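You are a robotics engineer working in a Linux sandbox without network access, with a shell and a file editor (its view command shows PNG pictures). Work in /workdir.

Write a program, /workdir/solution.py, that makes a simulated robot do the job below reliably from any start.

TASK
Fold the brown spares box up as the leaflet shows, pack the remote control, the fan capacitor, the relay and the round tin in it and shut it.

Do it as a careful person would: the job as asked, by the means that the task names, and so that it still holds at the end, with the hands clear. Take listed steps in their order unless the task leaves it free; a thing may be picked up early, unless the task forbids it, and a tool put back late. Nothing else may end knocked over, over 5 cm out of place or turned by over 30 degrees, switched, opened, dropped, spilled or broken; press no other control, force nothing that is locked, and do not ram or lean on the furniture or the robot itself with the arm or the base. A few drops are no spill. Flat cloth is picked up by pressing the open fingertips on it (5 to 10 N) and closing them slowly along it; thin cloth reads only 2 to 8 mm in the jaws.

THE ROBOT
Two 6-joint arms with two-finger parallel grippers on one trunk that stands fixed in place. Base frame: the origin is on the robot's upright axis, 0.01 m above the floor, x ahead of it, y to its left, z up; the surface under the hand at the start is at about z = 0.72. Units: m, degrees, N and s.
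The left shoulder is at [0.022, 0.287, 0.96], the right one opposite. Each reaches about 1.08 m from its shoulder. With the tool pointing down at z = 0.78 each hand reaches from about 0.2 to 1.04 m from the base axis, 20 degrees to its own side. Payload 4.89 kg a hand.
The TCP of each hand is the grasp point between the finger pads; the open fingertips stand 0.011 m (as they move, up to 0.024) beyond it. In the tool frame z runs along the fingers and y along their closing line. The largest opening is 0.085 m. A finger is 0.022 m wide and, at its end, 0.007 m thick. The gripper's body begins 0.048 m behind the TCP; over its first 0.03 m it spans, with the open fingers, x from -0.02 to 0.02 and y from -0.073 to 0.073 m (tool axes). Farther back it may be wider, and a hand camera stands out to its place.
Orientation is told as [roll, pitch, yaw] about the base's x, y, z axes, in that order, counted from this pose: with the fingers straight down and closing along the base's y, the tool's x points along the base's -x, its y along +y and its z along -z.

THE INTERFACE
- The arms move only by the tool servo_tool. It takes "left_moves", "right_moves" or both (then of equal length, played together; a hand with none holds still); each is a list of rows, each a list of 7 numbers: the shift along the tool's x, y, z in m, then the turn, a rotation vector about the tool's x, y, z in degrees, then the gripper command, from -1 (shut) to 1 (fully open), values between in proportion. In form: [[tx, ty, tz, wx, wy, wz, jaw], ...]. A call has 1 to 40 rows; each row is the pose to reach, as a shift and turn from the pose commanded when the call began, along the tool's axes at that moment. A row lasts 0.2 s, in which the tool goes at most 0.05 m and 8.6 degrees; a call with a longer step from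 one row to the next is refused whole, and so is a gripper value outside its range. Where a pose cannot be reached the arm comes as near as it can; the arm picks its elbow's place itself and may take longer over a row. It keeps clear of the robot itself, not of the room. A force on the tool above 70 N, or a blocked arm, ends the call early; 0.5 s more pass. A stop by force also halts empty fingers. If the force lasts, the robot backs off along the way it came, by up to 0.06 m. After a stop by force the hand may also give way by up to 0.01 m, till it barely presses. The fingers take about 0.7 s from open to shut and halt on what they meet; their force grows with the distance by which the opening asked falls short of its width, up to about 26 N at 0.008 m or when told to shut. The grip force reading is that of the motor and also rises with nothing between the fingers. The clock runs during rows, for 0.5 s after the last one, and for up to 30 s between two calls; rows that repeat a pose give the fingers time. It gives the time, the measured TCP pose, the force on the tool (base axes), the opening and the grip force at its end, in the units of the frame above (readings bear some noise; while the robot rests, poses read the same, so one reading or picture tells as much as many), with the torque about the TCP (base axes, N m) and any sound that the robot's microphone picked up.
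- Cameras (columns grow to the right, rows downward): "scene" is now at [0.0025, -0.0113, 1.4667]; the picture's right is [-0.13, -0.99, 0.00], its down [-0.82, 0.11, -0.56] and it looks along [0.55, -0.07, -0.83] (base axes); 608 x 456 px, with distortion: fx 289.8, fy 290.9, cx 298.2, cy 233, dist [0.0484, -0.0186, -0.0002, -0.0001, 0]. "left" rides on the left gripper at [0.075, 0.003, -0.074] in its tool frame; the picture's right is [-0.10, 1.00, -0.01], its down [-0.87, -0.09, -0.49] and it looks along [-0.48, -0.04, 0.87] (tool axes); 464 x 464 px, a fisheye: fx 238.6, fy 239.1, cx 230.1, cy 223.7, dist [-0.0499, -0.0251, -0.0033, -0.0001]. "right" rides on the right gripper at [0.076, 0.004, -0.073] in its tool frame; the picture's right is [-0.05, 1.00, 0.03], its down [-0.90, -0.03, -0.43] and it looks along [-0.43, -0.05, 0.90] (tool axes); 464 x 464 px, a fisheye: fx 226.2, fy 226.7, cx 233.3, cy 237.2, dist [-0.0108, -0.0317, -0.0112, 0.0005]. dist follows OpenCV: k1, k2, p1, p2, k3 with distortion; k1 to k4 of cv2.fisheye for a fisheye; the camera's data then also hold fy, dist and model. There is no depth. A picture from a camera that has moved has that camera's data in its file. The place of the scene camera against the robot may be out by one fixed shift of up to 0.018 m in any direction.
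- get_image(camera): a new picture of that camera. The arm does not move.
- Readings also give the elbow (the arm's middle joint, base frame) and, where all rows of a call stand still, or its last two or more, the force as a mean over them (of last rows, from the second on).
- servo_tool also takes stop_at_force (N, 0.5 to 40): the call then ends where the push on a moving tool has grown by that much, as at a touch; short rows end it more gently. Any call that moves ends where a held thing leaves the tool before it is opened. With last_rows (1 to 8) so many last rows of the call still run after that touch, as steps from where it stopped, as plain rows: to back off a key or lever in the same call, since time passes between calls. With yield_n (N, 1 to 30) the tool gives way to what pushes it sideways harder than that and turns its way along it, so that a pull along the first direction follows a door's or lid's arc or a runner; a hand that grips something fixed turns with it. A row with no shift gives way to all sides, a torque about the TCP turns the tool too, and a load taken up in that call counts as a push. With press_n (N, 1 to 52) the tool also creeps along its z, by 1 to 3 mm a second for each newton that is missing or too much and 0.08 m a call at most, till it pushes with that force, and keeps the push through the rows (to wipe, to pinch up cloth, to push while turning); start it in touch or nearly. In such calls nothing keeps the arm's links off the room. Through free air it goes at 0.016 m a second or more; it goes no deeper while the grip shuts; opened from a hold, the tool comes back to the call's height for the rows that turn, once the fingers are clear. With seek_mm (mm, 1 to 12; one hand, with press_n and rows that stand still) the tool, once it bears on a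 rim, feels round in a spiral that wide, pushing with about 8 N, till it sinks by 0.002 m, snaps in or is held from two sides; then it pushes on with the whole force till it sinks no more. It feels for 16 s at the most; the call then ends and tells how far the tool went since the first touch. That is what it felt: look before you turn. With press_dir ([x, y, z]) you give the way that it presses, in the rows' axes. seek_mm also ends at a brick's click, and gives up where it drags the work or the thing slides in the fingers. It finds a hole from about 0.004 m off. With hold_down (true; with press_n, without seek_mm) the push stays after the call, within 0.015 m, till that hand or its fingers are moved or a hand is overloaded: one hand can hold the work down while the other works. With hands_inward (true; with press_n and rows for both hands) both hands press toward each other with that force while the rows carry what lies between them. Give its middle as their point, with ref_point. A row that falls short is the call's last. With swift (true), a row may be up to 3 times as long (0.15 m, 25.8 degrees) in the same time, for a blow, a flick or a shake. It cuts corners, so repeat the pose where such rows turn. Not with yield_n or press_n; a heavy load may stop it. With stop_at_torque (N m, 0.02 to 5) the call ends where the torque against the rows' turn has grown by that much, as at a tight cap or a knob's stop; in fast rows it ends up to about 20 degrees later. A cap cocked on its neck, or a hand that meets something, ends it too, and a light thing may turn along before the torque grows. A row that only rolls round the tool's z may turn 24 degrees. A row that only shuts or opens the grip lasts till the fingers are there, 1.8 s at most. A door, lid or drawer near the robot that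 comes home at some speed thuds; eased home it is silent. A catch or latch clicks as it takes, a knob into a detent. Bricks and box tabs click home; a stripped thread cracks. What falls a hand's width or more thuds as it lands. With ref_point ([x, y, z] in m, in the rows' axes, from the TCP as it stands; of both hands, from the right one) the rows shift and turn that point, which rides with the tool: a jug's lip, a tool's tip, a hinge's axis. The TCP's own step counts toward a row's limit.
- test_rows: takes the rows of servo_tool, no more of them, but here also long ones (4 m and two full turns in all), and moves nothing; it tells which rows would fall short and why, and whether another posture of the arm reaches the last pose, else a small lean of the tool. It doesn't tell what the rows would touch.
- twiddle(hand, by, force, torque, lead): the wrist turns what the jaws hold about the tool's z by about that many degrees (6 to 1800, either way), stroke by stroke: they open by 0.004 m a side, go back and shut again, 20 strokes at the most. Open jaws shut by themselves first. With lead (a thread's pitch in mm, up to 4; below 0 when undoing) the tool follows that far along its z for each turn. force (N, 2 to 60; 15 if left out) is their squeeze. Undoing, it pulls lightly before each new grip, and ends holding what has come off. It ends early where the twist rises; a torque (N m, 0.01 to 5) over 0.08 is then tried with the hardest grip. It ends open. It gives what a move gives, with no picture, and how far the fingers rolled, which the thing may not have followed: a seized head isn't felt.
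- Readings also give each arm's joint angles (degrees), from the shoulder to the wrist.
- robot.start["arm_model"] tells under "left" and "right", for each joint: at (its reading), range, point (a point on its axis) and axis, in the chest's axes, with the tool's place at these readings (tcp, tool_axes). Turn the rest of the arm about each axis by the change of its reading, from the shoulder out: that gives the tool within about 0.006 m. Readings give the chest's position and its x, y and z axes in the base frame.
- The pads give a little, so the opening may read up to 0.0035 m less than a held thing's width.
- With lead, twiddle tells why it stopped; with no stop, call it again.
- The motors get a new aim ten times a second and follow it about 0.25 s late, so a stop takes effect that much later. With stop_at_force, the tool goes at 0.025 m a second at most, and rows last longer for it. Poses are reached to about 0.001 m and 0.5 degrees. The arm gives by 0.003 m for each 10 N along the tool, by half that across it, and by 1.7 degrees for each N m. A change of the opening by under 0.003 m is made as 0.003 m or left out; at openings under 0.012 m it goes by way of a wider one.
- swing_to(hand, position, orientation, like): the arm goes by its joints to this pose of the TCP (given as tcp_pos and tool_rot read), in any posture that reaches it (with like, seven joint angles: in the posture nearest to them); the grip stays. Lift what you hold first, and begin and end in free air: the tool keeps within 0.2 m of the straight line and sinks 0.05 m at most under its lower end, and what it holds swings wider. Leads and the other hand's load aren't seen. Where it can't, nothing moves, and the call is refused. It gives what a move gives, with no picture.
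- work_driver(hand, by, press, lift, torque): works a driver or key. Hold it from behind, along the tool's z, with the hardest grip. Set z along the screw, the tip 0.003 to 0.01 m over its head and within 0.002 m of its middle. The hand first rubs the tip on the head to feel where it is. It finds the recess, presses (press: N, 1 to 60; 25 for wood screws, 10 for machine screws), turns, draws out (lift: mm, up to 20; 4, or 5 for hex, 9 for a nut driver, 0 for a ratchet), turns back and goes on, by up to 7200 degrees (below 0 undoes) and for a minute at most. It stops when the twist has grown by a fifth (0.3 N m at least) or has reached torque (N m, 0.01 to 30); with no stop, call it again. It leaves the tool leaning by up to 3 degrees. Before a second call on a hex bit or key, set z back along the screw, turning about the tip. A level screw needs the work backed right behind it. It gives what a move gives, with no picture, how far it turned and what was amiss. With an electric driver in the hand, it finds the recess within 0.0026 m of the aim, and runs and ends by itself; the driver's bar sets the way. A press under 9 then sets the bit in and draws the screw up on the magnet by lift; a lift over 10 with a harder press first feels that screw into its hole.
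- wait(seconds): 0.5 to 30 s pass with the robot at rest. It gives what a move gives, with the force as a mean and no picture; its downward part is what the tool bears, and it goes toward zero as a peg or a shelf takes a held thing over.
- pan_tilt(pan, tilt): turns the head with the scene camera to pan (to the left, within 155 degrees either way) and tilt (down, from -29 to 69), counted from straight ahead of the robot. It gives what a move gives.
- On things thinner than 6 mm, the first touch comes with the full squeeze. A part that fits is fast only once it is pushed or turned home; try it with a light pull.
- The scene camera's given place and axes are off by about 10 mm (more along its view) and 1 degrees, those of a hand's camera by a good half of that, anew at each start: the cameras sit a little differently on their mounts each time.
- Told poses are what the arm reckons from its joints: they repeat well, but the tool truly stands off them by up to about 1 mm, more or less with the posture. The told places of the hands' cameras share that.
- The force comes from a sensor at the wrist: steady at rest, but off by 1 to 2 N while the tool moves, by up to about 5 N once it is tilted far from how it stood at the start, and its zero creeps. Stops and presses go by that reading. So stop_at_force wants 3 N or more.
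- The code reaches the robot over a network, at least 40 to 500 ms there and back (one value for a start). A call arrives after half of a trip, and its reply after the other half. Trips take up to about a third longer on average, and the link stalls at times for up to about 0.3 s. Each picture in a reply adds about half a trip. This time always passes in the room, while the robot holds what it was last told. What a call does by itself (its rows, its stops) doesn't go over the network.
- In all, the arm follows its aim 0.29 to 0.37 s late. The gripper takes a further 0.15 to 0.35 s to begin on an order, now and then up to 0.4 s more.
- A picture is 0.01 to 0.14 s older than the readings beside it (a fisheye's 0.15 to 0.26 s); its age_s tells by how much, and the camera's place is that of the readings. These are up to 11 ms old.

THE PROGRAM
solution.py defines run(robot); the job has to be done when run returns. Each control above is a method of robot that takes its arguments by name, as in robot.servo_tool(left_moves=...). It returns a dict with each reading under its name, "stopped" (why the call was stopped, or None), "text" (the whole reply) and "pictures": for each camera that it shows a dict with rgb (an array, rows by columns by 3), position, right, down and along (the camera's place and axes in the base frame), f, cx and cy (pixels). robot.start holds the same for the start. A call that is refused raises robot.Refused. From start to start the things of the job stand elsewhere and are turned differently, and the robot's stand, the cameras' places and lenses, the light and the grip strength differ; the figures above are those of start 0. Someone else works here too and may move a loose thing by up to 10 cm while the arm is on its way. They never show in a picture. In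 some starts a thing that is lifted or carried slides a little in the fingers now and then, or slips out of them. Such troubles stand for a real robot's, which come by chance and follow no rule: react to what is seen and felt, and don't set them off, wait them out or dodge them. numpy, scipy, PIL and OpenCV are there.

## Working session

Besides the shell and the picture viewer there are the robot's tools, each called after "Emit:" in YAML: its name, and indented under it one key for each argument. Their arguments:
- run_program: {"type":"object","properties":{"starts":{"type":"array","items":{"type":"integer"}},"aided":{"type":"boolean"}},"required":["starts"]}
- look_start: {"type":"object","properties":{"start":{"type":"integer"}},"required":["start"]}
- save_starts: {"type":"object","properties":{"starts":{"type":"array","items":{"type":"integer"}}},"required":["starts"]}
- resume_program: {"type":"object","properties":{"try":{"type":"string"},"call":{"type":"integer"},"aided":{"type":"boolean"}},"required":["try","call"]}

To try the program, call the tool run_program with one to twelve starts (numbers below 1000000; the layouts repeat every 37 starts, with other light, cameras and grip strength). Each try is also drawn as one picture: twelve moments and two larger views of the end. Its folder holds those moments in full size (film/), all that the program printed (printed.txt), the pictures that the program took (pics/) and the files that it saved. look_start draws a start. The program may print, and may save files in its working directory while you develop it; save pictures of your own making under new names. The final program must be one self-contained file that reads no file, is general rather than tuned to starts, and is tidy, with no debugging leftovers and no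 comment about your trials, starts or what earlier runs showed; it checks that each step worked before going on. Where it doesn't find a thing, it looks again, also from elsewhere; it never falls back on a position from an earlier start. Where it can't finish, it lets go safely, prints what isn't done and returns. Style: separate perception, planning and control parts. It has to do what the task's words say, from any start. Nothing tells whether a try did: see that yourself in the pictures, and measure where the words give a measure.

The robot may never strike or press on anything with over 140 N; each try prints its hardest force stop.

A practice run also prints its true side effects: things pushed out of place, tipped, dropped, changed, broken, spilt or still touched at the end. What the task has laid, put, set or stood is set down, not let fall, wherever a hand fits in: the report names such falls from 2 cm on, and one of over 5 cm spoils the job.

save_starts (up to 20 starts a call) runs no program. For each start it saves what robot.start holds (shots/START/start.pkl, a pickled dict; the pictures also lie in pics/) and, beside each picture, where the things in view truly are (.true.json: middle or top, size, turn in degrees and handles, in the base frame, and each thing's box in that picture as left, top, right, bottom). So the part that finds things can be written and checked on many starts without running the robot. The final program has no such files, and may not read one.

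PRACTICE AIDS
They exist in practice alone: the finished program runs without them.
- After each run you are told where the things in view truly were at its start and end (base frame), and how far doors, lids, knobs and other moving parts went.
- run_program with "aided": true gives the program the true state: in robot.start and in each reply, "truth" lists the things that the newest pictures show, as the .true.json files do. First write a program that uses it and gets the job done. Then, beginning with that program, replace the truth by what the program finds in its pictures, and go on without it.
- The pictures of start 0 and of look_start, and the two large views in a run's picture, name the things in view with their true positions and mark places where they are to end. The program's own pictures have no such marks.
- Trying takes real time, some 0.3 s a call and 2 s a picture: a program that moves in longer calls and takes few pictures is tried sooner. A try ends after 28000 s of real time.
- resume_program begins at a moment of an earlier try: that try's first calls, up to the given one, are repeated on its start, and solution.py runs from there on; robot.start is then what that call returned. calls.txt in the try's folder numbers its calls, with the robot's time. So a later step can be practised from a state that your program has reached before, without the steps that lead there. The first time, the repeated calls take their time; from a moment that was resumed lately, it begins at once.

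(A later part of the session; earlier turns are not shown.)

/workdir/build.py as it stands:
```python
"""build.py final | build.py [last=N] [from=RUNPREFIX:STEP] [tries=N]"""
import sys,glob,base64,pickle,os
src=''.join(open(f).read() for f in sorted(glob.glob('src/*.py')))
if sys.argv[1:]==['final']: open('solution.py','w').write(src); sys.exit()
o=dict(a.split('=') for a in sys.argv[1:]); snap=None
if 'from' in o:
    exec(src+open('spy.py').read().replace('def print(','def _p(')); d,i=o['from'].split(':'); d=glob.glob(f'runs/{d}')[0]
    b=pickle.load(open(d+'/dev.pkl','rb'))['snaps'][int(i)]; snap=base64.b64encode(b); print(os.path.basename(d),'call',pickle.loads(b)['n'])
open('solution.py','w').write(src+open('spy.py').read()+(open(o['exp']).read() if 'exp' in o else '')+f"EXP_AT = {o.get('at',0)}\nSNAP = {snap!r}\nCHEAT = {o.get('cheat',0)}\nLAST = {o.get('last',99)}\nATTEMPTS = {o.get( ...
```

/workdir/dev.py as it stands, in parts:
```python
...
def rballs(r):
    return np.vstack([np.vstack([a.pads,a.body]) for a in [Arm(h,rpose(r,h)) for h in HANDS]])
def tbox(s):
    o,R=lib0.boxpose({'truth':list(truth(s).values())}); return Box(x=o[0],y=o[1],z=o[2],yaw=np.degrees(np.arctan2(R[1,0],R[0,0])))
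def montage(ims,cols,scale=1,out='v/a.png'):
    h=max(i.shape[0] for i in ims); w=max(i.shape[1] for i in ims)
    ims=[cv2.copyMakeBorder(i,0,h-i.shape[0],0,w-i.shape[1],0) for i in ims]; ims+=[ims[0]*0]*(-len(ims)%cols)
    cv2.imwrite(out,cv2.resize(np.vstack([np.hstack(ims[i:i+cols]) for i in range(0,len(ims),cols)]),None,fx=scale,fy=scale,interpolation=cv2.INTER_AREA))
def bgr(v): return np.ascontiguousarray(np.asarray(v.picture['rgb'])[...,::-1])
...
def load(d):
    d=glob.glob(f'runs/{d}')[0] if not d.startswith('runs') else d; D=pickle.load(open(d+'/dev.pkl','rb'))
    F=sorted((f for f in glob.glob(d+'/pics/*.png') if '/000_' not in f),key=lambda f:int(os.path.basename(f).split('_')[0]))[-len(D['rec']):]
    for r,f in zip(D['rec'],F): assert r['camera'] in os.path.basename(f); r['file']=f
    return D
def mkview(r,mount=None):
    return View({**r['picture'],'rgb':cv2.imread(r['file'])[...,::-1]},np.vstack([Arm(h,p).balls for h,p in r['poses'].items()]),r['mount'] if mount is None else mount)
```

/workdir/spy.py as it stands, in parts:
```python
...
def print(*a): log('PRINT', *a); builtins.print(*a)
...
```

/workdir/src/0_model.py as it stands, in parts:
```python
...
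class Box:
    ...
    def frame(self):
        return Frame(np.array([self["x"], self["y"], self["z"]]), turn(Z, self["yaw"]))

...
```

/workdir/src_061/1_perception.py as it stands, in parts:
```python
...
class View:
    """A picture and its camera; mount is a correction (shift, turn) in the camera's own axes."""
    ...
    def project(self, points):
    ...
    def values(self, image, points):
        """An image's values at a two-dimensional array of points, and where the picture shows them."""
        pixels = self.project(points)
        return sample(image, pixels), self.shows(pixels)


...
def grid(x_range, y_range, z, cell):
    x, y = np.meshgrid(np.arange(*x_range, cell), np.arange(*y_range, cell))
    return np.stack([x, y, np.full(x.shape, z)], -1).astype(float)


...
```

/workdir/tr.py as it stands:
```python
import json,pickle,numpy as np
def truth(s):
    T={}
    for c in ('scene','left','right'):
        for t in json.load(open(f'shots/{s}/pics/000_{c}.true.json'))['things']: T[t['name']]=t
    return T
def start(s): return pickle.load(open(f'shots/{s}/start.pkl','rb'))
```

View /workdir/v/a.png

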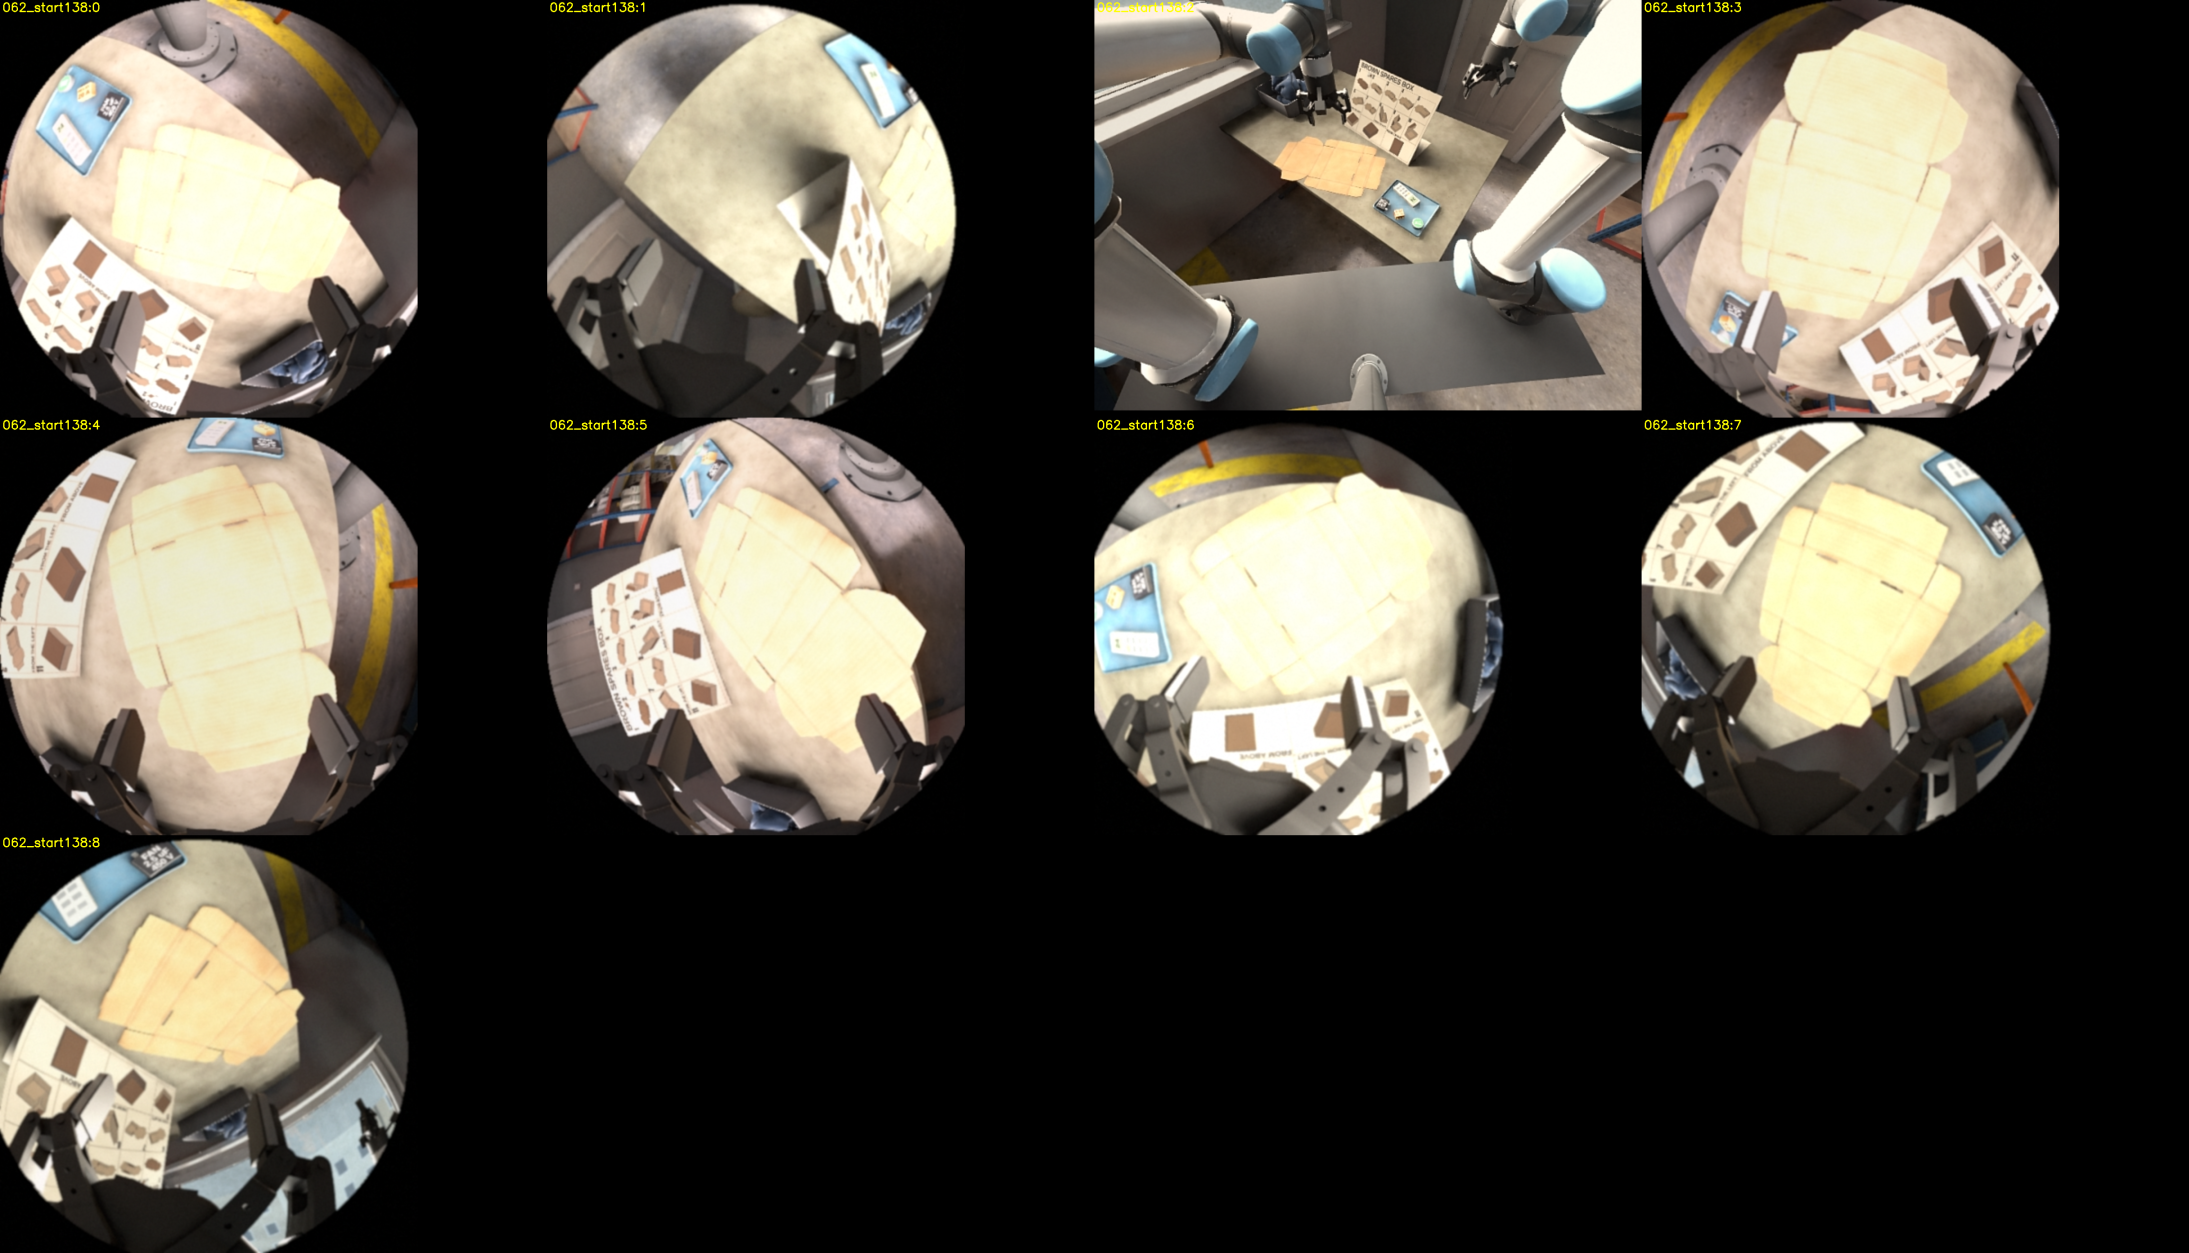

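```bash
cd /workdir && cat > t20.py <<'E'
from dev import *
D=load('062_start138')
ims=[]
for i in (3,4,6,7):
    r=D['rec'][i]; v=mkview(r,np.zeros(6)); rgb=np.asarray(v.picture['rgb'])
    print(i,[np.percentile(rgb[...,c],[90,95,99,99.9]) for c in range(3)])
    b=r['true']
    for name,pts in (('card',[(0,0,3),(100,-100,3),(-100,-100,3),(0,200,3),(0,-160,3),(120,50,3)]),('table',[(180,0,0),(-175,-50,0),(130,-160,0),(0,-210,0),(160,200,0),(-130,-160,0)])):
        px=v.project(b.frame(pts)); print('  ',name,[tuple(int(x) for x in rgb[int(p[1]),int(p[0])]) for p in px if 0<p.min() and p.max()<463])
    ims+=[bgr(v),cv2.applyColorMap(np.uint8(np.clip(v.warmth*300+60,0,255)),cv2.COLORMAP_JET)]+[cv2.applyColorMap(np.uint8(np.clip((rgb[...,c].astype(float)-128)*2,0,255)),cv2.COLORMAP_JET) for c in range(3)]
montage(ims,5,0.8)
E
python3 t20.py; cat ev.py
```

```text
3 [array([248., 250., 254., 255.]), array([245., 247., 251., 253.]), array([214., 229., 247., 251.])]
   card [(247, 246, 215), (251, 245, 212), (242, 229, 198), (244, 236, 192), (247, 240, 197), (247, 246, 211)]
   table [(244, 218, 195), (235, 208, 185), (224, 198, 171), (234, 209, 182), (233, 209, 186), (243, 221, 199)]
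4 [array([238., 239., 241., 243.]), array([234., 235., 237., 239.]), array([204., 211., 228., 232.])]
   card [(234, 233, 202), (229, 215, 178), (234, 212, 163), (240, 235, 195), (233, 231, 203), (235, 233, 196)]
   table [(232, 209, 188), (216, 191, 168), (201, 176, 153), (223, 198, 174), (227, 206, 185), (214, 191, 169)]
6 [array([255., 255., 255., 255.]), array([255., 255., 255., 255.]), array([239., 250., 255., 255.])]
   card [(254, 255, 236), (255, 255, 219), (255, 255, 224), (254, 254, 224), (254, 254, 240), (255, 255, 232)]
   table [(255, 253, 218), (244, 228, 193), (221, 207, 173), (182, 171, 159), (255, 247, 214), (254, 254, 232)]
7 [array([255., 255., 255., 255.]), array([254., 255., 255., 255.]), array([199., 219., 242., 249.])]
   card [(255, 254, 196), (229, 213, 160), (232, 215, 168), (255, 246, 184), (255, 254, 194), (255, 255, 193)]
   table [(232, 222, 186), (202, 189, 157), (199, 185, 156), (224, 209, 177), (187, 176, 150), (233, 222, 189)]
"""ev.py RUNGLOB... : re-run locate on recorded looks"""
from dev import *
from multiprocessing import Pool
def one(a):
    d,i,r=a; v=mkview(r); f=locate(r['belief'],v,r['loose'],r['unknown']); t=r['true']
    if not f: return d,i,None,{},[SH[n] for n in r['unknown']]
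    return d,i,np.r_[t.frame.inverse()(f.frame.o)[:2],f['yaw']-t['yaw']],{SH[n]:(f[n],t[n]) for n in (*r['loose'],*r['unknown']) if not (n=='back_wall' and t[n]<5)},[SH[n] for n in r['unknown']]
J=[(d[5:],i,r) for g in sys.argv[1:] for d in sorted(glob.glob('runs/'+g)) for i,r in enumerate(load(d)['rec']) if 'loose' in r and r['true']]
if os.environ.get('ONLY'): J=[j for j in J if any(SH[n] in os.environ['ONLY'].split(',') for n in j[2]['unknown'])]
with Pool(2) as p: Rr=p.map(one,J,4)
E={}; tol=float(os.environ.get('TOL',4))
for d,i,e,a,u in Rr:
    bad=[f"{k}{'*'*(k in u)}={x:.0f}/{y:.0f}" for k,(x,y) in a.items() if abs(x-y)>tol]
    if e is None or abs(e*(1,1,2.5)).max()>2.5 or bad: print(d,i,u,e if e is None else V(e),*bad)
    for k in u:
        if k in a: E.setdefault(k+str(int(round(a[k][1]/30)*30)),[]).append(a[k][0]-a[k][1])
P=np.array([r[2] for r in Rr if r[2] is not None]); print(len(Rr),'mean',P.mean(0).round(2).tolist(),'sd',P.std(0).round(2).tolist())
print(' '.join(f'{k}:{np.median(x):.1f}±{np.median(abs(x-np.median(x)))*1.5:.1f}({len(x)})' for k,x in sorted(E.items())))
```

View /workdir/v/a.png

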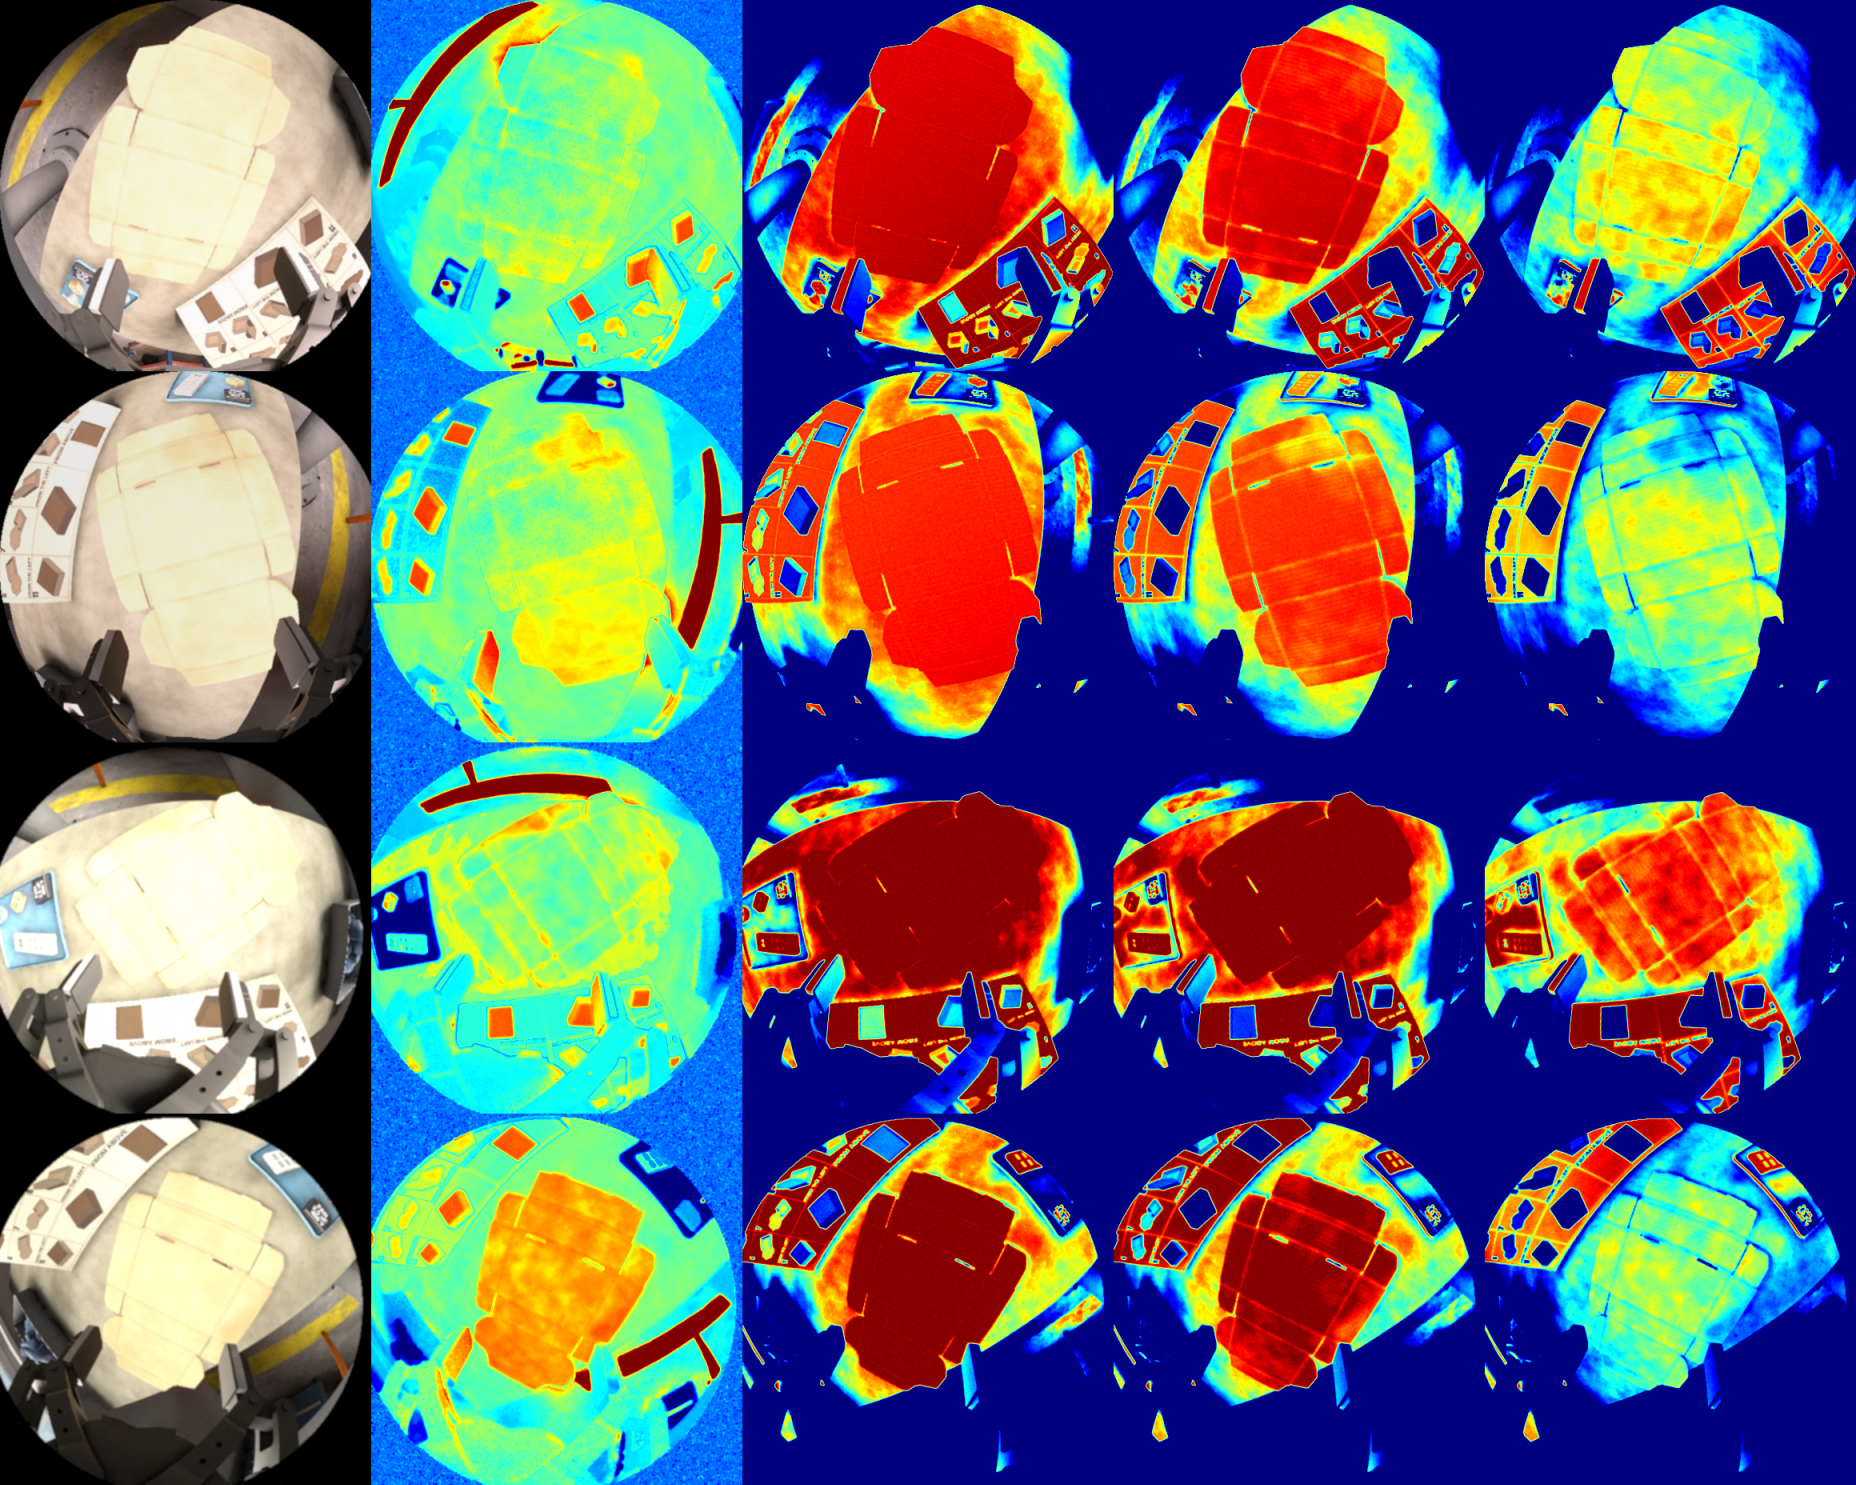

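Emit:
save_starts:
  starts: [500001,500002,500003,500004,500005,500006,500007,500008,500009,500010,500011,500012,500013,500014,500015,500016,500017,500018,500019,500020]

```text
shots/500001: start.pkl, pics/000_scene.true.json, pics/000_right.true.json, pics/000_left.true.json
shots/500002: start.pkl, pics/000_scene.true.json, pics/000_right.true.json, pics/000_left.true.json
shots/500003: start.pkl, pics/000_scene.true.json, pics/000_right.true.json, pics/000_left.true.json
shots/500004: start.pkl, pics/000_scene.true.json, pics/000_right.true.json, pics/000_left.true.json
shots/500005: start.pkl, pics/000_scene.true.json, pics/000_right.true.json, pics/000_left.true.json
shots/500006: start.pkl, pics/000_scene.true.json, pics/000_right.true.json, pics/000_left.true.json
shots/500007: start.pkl, pics/000_scene.true.json, pics/000_right.true.json, pics/000_left.true.json
shots/500008: start.pkl, pics/000_scene.true.json, pics/000_right.true.json, pics/000_left.true.json
shots/500009: start.pkl, pics/000_scene.true.json, pics/000_right.true.json, pics/000_left.true.json
shots/500010: start.pkl, pics/000_scene.true.json, pics/000_right.true.json, pics/000_left.true.json
shots/500011: start.pkl, pics/000_scene.true.json, pics/000_right.true.json, pics/000_left.true.json
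shots/500012: start.pkl, pics/000_scene.true.json, pics/000_right.true.json, pics/000_left.true.json
shots/500013: start.pkl, pics/000_scene.true.json, pics/000_right.true.json, pics/000_left.true.json
shots/500014: start.pkl, pics/000_scene.true.json, pics/000_right.true.json, pics/000_left.true.json
shots/500015: start.pkl, pics/000_scene.true.json, pics/000_right.true.json, pics/000_left.true.json
shots/500016: start.pkl, pics/000_scene.true.json, pics/000_right.true.json, pics/000_left.true.json
shots/500017: start.pkl, pics/000_scene.true.json, pics/000_right.true.json, pics/000_left.true.json
shots/500018: start.pkl, pics/000_scene.true.json, pics/000_right.true.json, pics/000_left.true.json
shots/500019: start.pkl, pics/000_scene.true.json, pics/000_right.true.json, pics/000_left.true.json
shots/500020: start.pkl, pics/000_scene.true.json, pics/000_right.true.json, pics/000_left.true.json
```

```bash
cd /workdir && ls shots | tr '\n' ' '; cat tr.py; df -h . | tail -1
```

```text
0 1 10 11 12 13 14 15 16 17 18 19 2 20 21 22 23 24 25 26 27 28 29 3 30 31 32 33 34 35 36 37 370004 370007 38 4 41 44 5 500001 500002 500003 500004 500005 500006 500007 500008 500009 500010 500011 500012 500013 500014 500015 500016 500017 500018 500019 500020 6 7 74 75 8 81 9 999963 999969 999999 import json,pickle,numpy as np
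def truth(s):
    T={}
    for c in ('scene','left','right'):
        for t in json.load(open(f'shots/{s}/pics/000_{c}.true.json'))['things']: T[t['name']]=t
    return T
def start(s): return pickle.load(open(f'shots/{s}/start.pkl','rb'))
/dev/vda        252G  2.8G   79G   4% /
```

Emit:
save_starts:
  starts: [500021,500022,500023,500024,500025,500026,500027,500028,500029,500030,500031,500032,500033,500034,500035,500036,500037,500038,500039,500040]

```text
shots/500021: start.pkl, pics/000_scene.true.json, pics/000_right.true.json, pics/000_left.true.json
shots/500022: start.pkl, pics/000_scene.true.json, pics/000_right.true.json, pics/000_left.true.json
shots/500023: start.pkl, pics/000_scene.true.json, pics/000_right.true.json, pics/000_left.true.json
shots/500024: start.pkl, pics/000_scene.true.json, pics/000_right.true.json, pics/000_left.true.json
shots/500025: start.pkl, pics/000_scene.true.json, pics/000_right.true.json, pics/000_left.true.json
shots/500026: start.pkl, pics/000_scene.true.json, pics/000_right.true.json, pics/000_left.true.json
shots/500027: start.pkl, pics/000_scene.true.json, pics/000_right.true.json, pics/000_left.true.json
shots/500028: start.pkl, pics/000_scene.true.json, pics/000_right.true.json, pics/000_left.true.json
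shots/500029: start.pkl, pics/000_scene.true.json, pics/000_right.true.json, pics/000_left.true.json
shots/500030: start.pkl, pics/000_scene.true.json, pics/000_right.true.json, pics/000_left.true.json
shots/500031: start.pkl, pics/000_scene.true.json, pics/000_right.true.json, pics/000_left.true.json
shots/500032: start.pkl, pics/000_scene.true.json, pics/000_right.true.json, pics/000_left.true.json
shots/500033: start.pkl, pics/000_scene.true.json, pics/000_right.true.json, pics/000_left.true.json
shots/500034: start.pkl, pics/000_scene.true.json, pics/000_right.true.json, pics/000_left.true.json
shots/500035: start.pkl, pics/000_scene.true.json, pics/000_right.true.json, pics/000_left.true.json
shots/500036: start.pkl, pics/000_scene.true.json, pics/000_right.true.json, pics/000_left.true.json
shots/500037: start.pkl, pics/000_scene.true.json, pics/000_right.true.json, pics/000_left.true.json
shots/500038: start.pkl, pics/000_scene.true.json, pics/000_right.true.json, pics/000_left.true.json
shots/500039: start.pkl, pics/000_scene.true.json, pics/000_right.true.json, pics/000_left.true.json
shots/500040: start.pkl, pics/000_scene.true.json, pics/000_right.true.json, pics/000_left.true.json
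```

Emit:
save_starts:
  starts: [500041,500042,500043,500044,500045,500046,500047,500048,500049,500050,500051,500052,500053,500054,500055,500056,500057,500058,500059,500060]

```text
shots/500041: start.pkl, pics/000_scene.true.json, pics/000_right.true.json, pics/000_left.true.json
shots/500042: start.pkl, pics/000_scene.true.json, pics/000_right.true.json, pics/000_left.true.json
shots/500043: start.pkl, pics/000_scene.true.json, pics/000_right.true.json, pics/000_left.true.json
shots/500044: start.pkl, pics/000_scene.true.json, pics/000_right.true.json, pics/000_left.true.json
shots/500045: start.pkl, pics/000_scene.true.json, pics/000_right.true.json, pics/000_left.true.json
shots/500046: start.pkl, pics/000_scene.true.json, pics/000_right.true.json, pics/000_left.true.json
shots/500047: start.pkl, pics/000_scene.true.json, pics/000_right.true.json, pics/000_left.true.json
shots/500048: start.pkl, pics/000_scene.true.json, pics/000_right.true.json, pics/000_left.true.json
shots/500049: start.pkl, pics/000_scene.true.json, pics/000_right.true.json, pics/000_left.true.json
shots/500050: start.pkl, pics/000_scene.true.json, pics/000_right.true.json, pics/000_left.true.json
shots/500051: start.pkl, pics/000_scene.true.json, pics/000_right.true.json, pics/000_left.true.json
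shots/500052: start.pkl, pics/000_scene.true.json, pics/000_right.true.json, pics/000_left.true.json
shots/500053: start.pkl, pics/000_scene.true.json, pics/000_right.true.json, pics/000_left.true.json
shots/500054: start.pkl, pics/000_scene.true.json, pics/000_right.true.json, pics/000_left.true.json
shots/500055: start.pkl, pics/000_scene.true.json, pics/000_right.true.json, pics/000_left.true.json
shots/500056: start.pkl, pics/000_scene.true.json, pics/000_right.true.json, pics/000_left.true.json
shots/500057: start.pkl, pics/000_scene.true.json, pics/000_right.true.json, pics/000_left.true.json
shots/500058: start.pkl, pics/000_scene.true.json, pics/000_right.true.json, pics/000_left.true.json
shots/500059: start.pkl, pics/000_scene.true.json, pics/000_right.true.json, pics/000_left.true.json
shots/500060: start.pkl, pics/000_scene.true.json, pics/000_right.true.json, pics/000_left.true.json
```

Emit:
save_starts:
  starts: [500061,500062,500063,500064,500065,500066,500067,500068,500069,500070,500071,500072,500073,500074,500075,500076,500077,500078,500079,138]

```text
shots/500061: start.pkl, pics/000_scene.true.json, pics/000_right.true.json, pics/000_left.true.json
shots/500062: start.pkl, pics/000_scene.true.json, pics/000_right.true.json, pics/000_left.true.json
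shots/500063: start.pkl, pics/000_scene.true.json, pics/000_right.true.json, pics/000_left.true.json
shots/500064: start.pkl, pics/000_scene.true.json, pics/000_right.true.json, pics/000_left.true.json
shots/500065: start.pkl, pics/000_scene.true.json, pics/000_right.true.json, pics/000_left.true.json
shots/500066: start.pkl, pics/000_scene.true.json, pics/000_right.true.json, pics/000_left.true.json
shots/500067: start.pkl, pics/000_scene.true.json, pics/000_right.true.json, pics/000_left.true.json
shots/500068: start.pkl, pics/000_scene.true.json, pics/000_right.true.json, pics/000_left.true.json
shots/500069: start.pkl, pics/000_scene.true.json, pics/000_right.true.json, pics/000_left.true.json
shots/500070: start.pkl, pics/000_scene.true.json, pics/000_right.true.json, pics/000_left.true.json
shots/500071: start.pkl, pics/000_scene.true.json, pics/000_right.true.json, pics/000_left.true.json
shots/500072: start.pkl, pics/000_scene.true.json, pics/000_right.true.json, pics/000_left.true.json
shots/500073: start.pkl, pics/000_scene.true.json, pics/000_right.true.json, pics/000_left.true.json
shots/500074: start.pkl, pics/000_scene.true.json, pics/000_right.true.json, pics/000_left.true.json
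shots/500075: start.pkl, pics/000_scene.true.json, pics/000_right.true.json, pics/000_left.true.json
shots/500076: start.pkl, pics/000_scene.true.json, pics/000_right.true.json, pics/000_left.true.json
shots/500077: start.pkl, pics/000_scene.true.json, pics/000_right.true.json, pics/000_left.true.json
shots/500078: start.pkl, pics/000_scene.true.json, pics/000_right.true.json, pics/000_left.true.json
shots/500079: start.pkl, pics/000_scene.true.json, pics/000_right.true.json, pics/000_left.true.json
shots/138: start.pkl, pics/000_scene.true.json, pics/000_right.true.json, pics/000_left.true.json
```

```bash
cd /workdir && cat > t21.py <<'E'
"""light statistics over the saved starts"""
from dev import *
rows=[]
for s in sorted(map(int,os.listdir('shots'))):
    S=start(s); b=tbox(s); B=rballs(S); out=[]
    for cam in ('left','right'):
        v=View(S['pictures'][cam],B); rgb=np.asarray(v.picture['rgb'],np.float32)
        card,seen=v.values(rgb,b.frame(grid((-80,80),(-160,240),3,10)))
        tp=np.concatenate([grid((-140,140),(-225,-200),0,10).reshape(-1,3),grid((120,175),(-200,-150),0,10).reshape(-1,3),grid((-160,-120),(-200,-150),0,10).reshape(-1,3),grid((168,180),(-120,200),0,10).reshape(-1,3)])[None]
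        tab,s2=v.values(rgb,b.frame(tp))
        if seen.sum()>150 and s2.sum()>20:
            c=np.median(card[seen],0); t=np.median(tab[s2],0); top=np.percentile(rgb,99.5,axis=(0,1))
            w=np.median(v.values(v.warmth,b.frame(grid((-80,80),(-160,240),3,10)))[0][seen])-np.median(v.values(v.warmth,b.frame(tp))[0][s2])
            rows.append((w,s,cam,c,t,top))
rows.sort(key=lambda r:r[0])
for r in rows[:24]+rows[-6:]: print(f'{r[0]:.2f}',r[1],r[1]%37,*r[2:])
print(len(rows),np.percentile([r[0] for r in rows],[5,10,25,50,75,95]))
rows.sort(key=lambda r:r[3][1])
for r in rows[:10]: print('dark',f'{r[0]:.2f}',r[1],r[1]%37,*r[2:])
E
python3 t21.py
```

```text
-0.13 500050 32 left [243.9 241.3 236.1] [243.7 229.1 214.2] [255. 252. 251.]
-0.08 500050 32 right [248.2 245.6 224.4] [252.  233.1 200. ] [255. 253. 244.]
-0.02 138 27 left [255.  255.  232.8] [254.4 233.1 206.4] [255. 255. 255.]
0.00 500072 17 right [254.8 254.7 254. ] [253.8 254.1 254.4] [255. 255. 255.]
0.02 12 12 right [255.  255.  250.1] [254.7 254.8 254.6] [255. 255. 255.]
0.07 138 27 right [254.9 254.8 222.7] [239.9 227.7 194.5] [255. 255. 254.]
0.11 500062 7 left [254.6 209.6 176.1] [166.8 137.6 129.7] [255. 235. 244.]
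0.12 500001 20 right [254.4 254.3 222. ] [243.4 236.8 209.6] [255. 255. 255.]
0.13 500004 23 left [232.1 228.4 183.1] [237.3 231.4 218.3] [252. 255. 247.]
0.14 74 0 right [254.8 242.  203. ] [231.  201.6 190.5] [255. 255. 254.]
0.14 500045 27 right [253.  208.1 151. ] [172.  147.5 118.5] [255. 230. 196.]
0.14 19 19 left [234.4 225.5 186.4] [204.1 195.9 167.4] [241. 237. 225.]
0.15 500016 35 right [254.3 227.7 165.1] [197.1 166.2 142.3] [255. 255. 250.]
0.16 24 24 right [254.6 244.8 192.7] [250.6 232.8 206. ] [255. 255. 252.]
0.16 500014 33 right [254.7 254.4 214.2] [200.  205.2 185.5] [255. 255. 255.]
0.16 500004 23 right [254.9 232.7 198.7] [254.8 240.1 243.8] [255. 255. 255.]
0.16 500056 1 left [253.5 236.9 174.1] [182.8 163.8 146.5] [255. 251. 230.]
0.17 500010 29 right [255.  232.8 173.2] [199.4 180.6 156.3] [255. 254. 255.]
0.17 500013 32 left [254.9 233.7 192. ] [205.8 185.6 174.6] [255. 251. 247.]
0.17 35 35 right [254.8 254.6 237. ] [223.3 204.4 213.9] [255. 255. 255.]
0.18 10 10 left [249.6 215.3 169.1] [152.2 138.2 122.9] [255. 229. 208.]
0.18 35 35 left [253.9 228.2 174.8] [198.1 178.8 155.8] [255. 247. 222.]
0.18 500002 21 left [255.  255.  254.8] [197.8 211.2 204.7] [255. 255. 255.]
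0.18 16 16 right [240.9 209.4 162.7] [161.  134.  128.3] [247. 234. 229.]
0.36 4 4 left [240.  216.7 161. ] [200.4 208.6 190.4] [251.  253.  238.5]
0.36 30 30 left [214.8 167.8 109.9] [151.4 141.9 114.6] [234.  225.5 205. ]
0.37 500054 36 left [234.  208.9 150.1] [135.3 136.5 125.6] [241. 241. 222.]
0.37 28 28 right [227.6 190.  138.2] [147.2 146.3 132.6] [245. 243. 225.]
0.37 500033 15 left [241.  193.7 128.1] [221.9 193.7 176.4] [254. 230. 215.]
0.42 22 22 right [240.9 190.2 122.8] [152.8 141.3 122.8] [255. 255. 228.]
246 [0.1 0.2 0.2 0.3 0.3 0.4]
dark 0.33 500052 34 right [145.  116.9  78.5] [99.8 89.5 76.6] [154. 147. 132.]
dark 0.32 500042 24 right [155.1 132.9 103.5] [127.8 124.  120.9] [183.5 182.  184. ]
dark 0.30 500042 24 left [148.1 142.2 103.8] [121.6 132.  118.4] [181. 197. 181.]
dark 0.31 500041 23 right [173.  147.9 116.8] [115.7 110.8 109.4] [192. 195. 200.]
dark 0.30 500027 9 left [193.  151.7 116.5] [167.3 152.8 140.2] [212. 197. 186.]
dark 0.30 500002 21 right [181.4 154.5 129.4] [107.5 105.2 105.8] [187. 162. 163.]
dark 0.36 500077 22 left [188.9 156.5 122.2] [113.2 107.9 108.9] [199. 190. 194.]
dark 0.24 500071 16 right [218.6 159.5 119.8] [144.6 117.  102.8] [229. 201. 183.]
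dark 0.35 30 30 right [205. 160. 114.] [139.5 127.3 113.1] [230. 217. 211.]
dark 0.33 500037 19 left [186.1 160.6 117.7] [133.1 132.1 118.4] [206. 186. 179.]
```

```bash
cd /workdir && cat > t22.py <<'E'
from dev import *
ims=[]
for s in sys.argv[1:]:
    for c in ('left','right'):
        im=cv2.imread(f'shots/{s}/pics/000_{c}.png'); cv2.putText(im,f'{s} {c}',(5,25),0,.7,(0,255,255),2); ims.append(im)
montage(ims,6,.7)
E
python3 t22.py 500050 500072 12 500001 500004 35 500002 500014 500052
```

```text
(no output)
```

View /workdir/v/a.png

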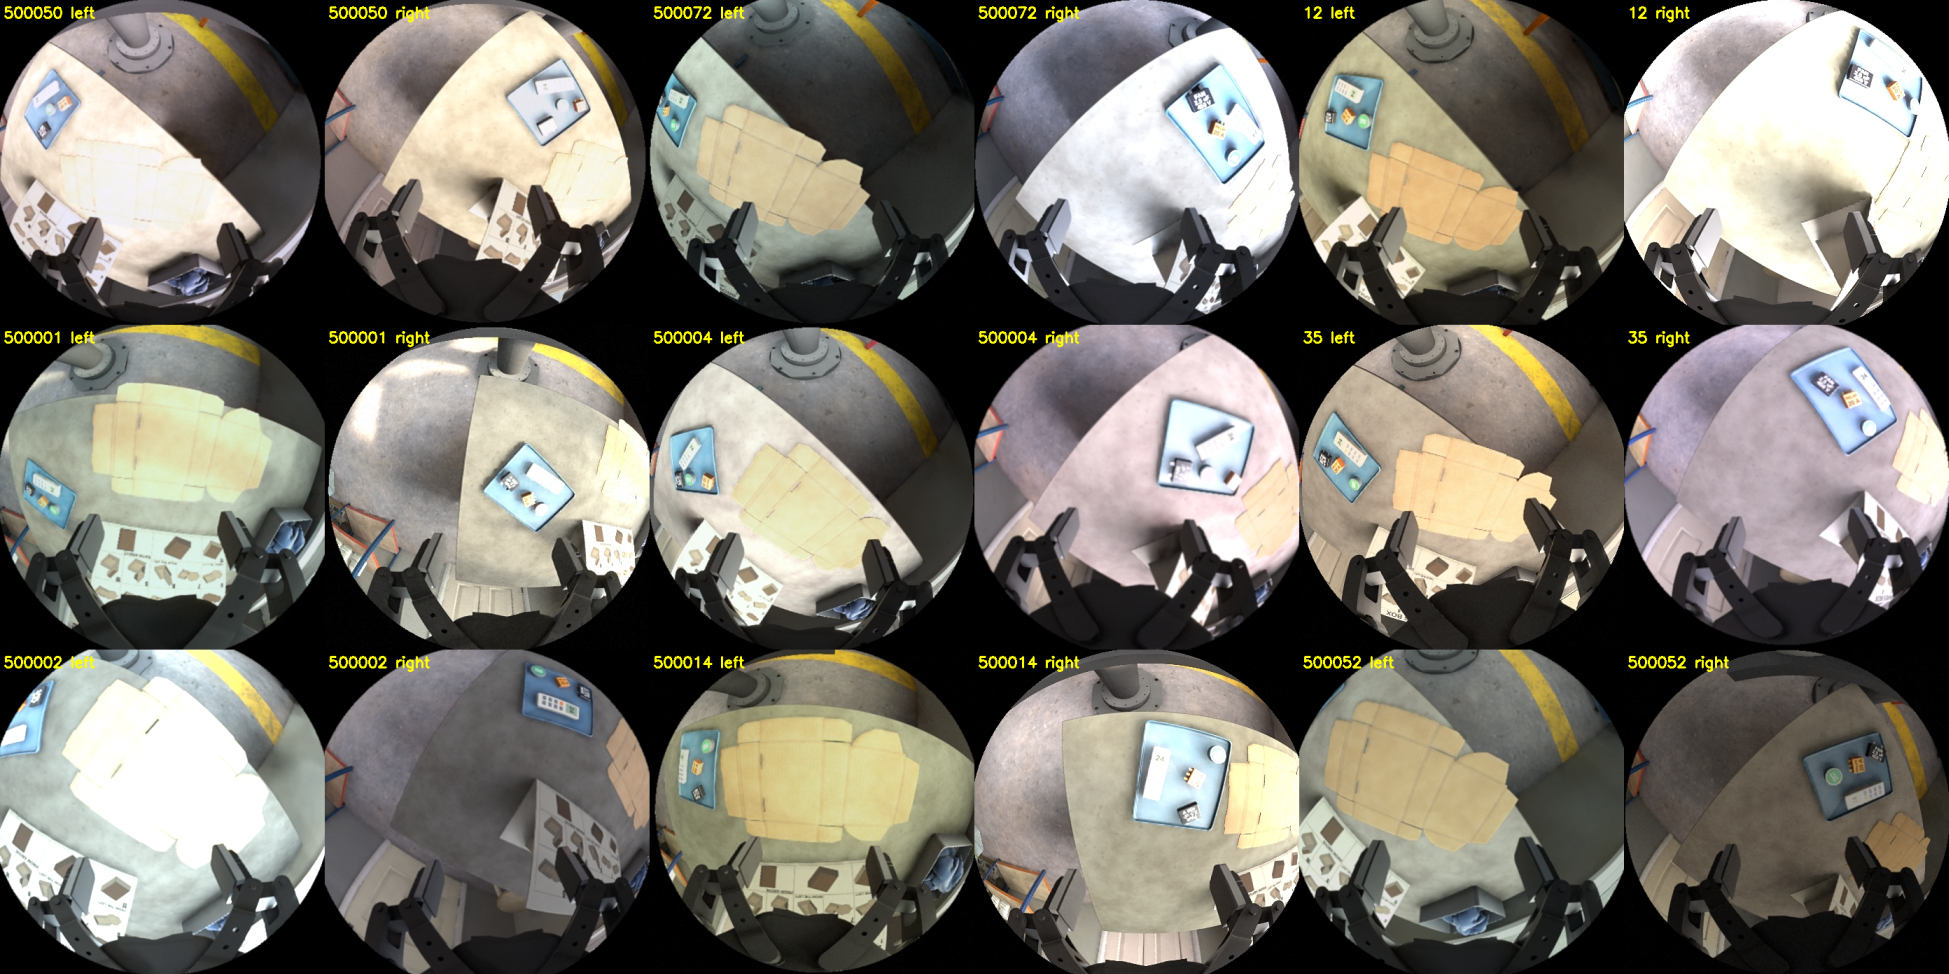

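```bash
cd /workdir && ls runs | grep -E "start(12|35|19|24|74|10)$" | tr '\n' ' '; python3 build.py last=0 tries=2; cat src/5_control.py
```

```text
003_start19 059_start19 059_start35 

# ======================================================================================
# Control
# ======================================================================================

ROW_TIME, ROW_TURN, CALL_ROWS, CALL_TURN = 0.2, 8.0, 40, 150.0
LANDING_FORCE = 12.0


def blend(pose, other, share):
    return Pose(pose.p + (other.p - pose.p) * share, pose.R @ turn(turn_between(pose.R, other.R), share), other.w)


def in_rows(stations, speed, flowing):
    """Spreads stations, each a pose for every moving hand, over rows; flowing rows may pass them by."""
    lengths = [max(max(np.linalg.norm(after[hand].p - pose.p) / (speed * ROW_TIME),
                       np.linalg.norm(turn_between(pose.R, after[hand].R)) / ROW_TURN, 1e-3)
                   for hand, pose in before.items()) for before, after in zip(stations, stations[1:])]
    times = np.cumsum([0, *(lengths if flowing else np.ceil(lengths))])
    rows = []
    for at in np.interp(steps(0, times[-1], 1), times, range(len(times))):
        leg = int(np.ceil(at - 1e-6)) - 1
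        rows.append({hand: blend(pose, stations[leg + 1][hand], at - leg) for hand, pose in stations[leg].items()})
    return rows


class Hands:
    """Moves the two hands through poses in the base frame and takes their pictures."""

    def __init__(self, robot):
        self.robot, self.reading, self.clicks = robot, robot.start, 0
        self.aim = {hand: self.measured(hand) for hand in HANDS}
        self.mounts = {camera: np.zeros(6) for camera in (*HANDS, "scene")}
        self.pressing, self.carrier = set(), None

    def measured(self, hand):
        R = Rotation.from_euler("xyz", self.reading[f"{hand}_tool_rot"], degrees=True).as_matrix() @ DOWN
        opening = np.clip(self.reading[f"{hand}_grip_width"] * 1000, 0, MAX_OPENING)
        return Pose(np.array(self.reading[f"{hand}_tcp_pos"]) * 1000, R, opening)

    def arm(self, hand):
        return Arm(hand, self.measured(hand))

    def aim_as_measured(self, *hands):
        for hand in hands:
            self.aim[hand] = self.measured(hand).jaws(self.aim[hand].w)

    def row(self, hand, pose):
        aim = self.aim[hand]
        jaw = np.clip(2 * pose.w / MAX_OPENING - 1, -1, 1)
        return [float(value) for value in (*aim.R.T @ (pose.p - aim.p) / 1000, *turn_between(aim.R, pose.R), jaw)]

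    def play(self, paths, speed=60.0, still=1, flowing=False, **options):
        """Moves hands through equally many poses each. Tells whether a stop_at_force ended it."""
        stations = [{hand: self.aim[hand] for hand in paths}] + [dict(zip(paths, at)) for at in zip(*paths.values())]
        rows = in_rows(stations, speed, flowing) + stations[-1:] * still
        while rows:
            call = list(itertools.takewhile(
                lambda row: all(np.linalg.norm(self.row(*item)[3:6]) < CALL_TURN for item in row.items()),
                rows[:CALL_ROWS]))
            moves = {f"{hand}_moves": [self.row(hand, row[hand]) for row in call] for hand in paths}
            self.reading = self.robot.servo_tool(**moves, **options)
            text, done = self.reading["text"], len(call)
            self.clicks += "".join(re.findall(r"heard:.*", text)).count("click")
            self.aim.update(call[-1])
            if self.reading["stopped"] or "out of reach" in text:
                self.aim_as_measured(*HANDS)
                if "left the tool" not in text:
                    if not self.reading["stopped"]:
                        raise Blocked("a pose was out of reach")
                    if "stop_at_force" in options:
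                        return True
                    raise Failed(self.reading["stopped"])
                if self.carrier:
                    self.carrier = None
                    raise Failed("the item slipped out of the fingers")
                done = int((re.findall(r"stopped in row (\d+)", text) or [done])[0])
            rows = rows[done:]
        return False

    def follow(self, hand, route):
        """Flies along a route through free air and comes to rest."""
        self.play({hand: route[:1]}, 120, still=0)
        self.play({hand: route[1:]}, 220, still=2, flowing=True)
        self.aim_as_measured(hand)

    def grip(self, hand, opening):
        self.play({hand: [self.aim[hand].jaws(opening)]})

    def loosen(self, hand, by=8.0):
        self.grip(hand, min(MAX_OPENING, self.measured(hand).w + by))

    def press(self, hand, force, path=None):
        """Bears down with a force, along a path if one is given, and keeps it up afterwards."""
        if hand not in self.pressing and force > LANDING_FORCE:
            self.press(hand, LANDING_FORCE)
        self.play({hand: path or [self.aim[hand]]}, 40, still=5, press_n=force, hold_down=True,
                  press_dir=[float(value) for value in -self.aim[hand].R[2]])
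        self.aim_as_measured(*HANDS)
        self.pressing.add(hand)

    def ease(self, hand):
        """Ends a press, but stays in touch."""
        if hand in self.pressing:
            self.press(hand, 2)
            self.pressing.remove(hand)

    def wait(self, seconds):
        self.reading = self.robot.wait(seconds=seconds)

    def view(self, camera):
        self.wait(0.5)
        picture = self.robot.get_image(camera=camera)["pictures"][camera]
        return View(picture, np.vstack([self.arm(hand).balls for hand in HANDS]), self.mounts[camera])
```

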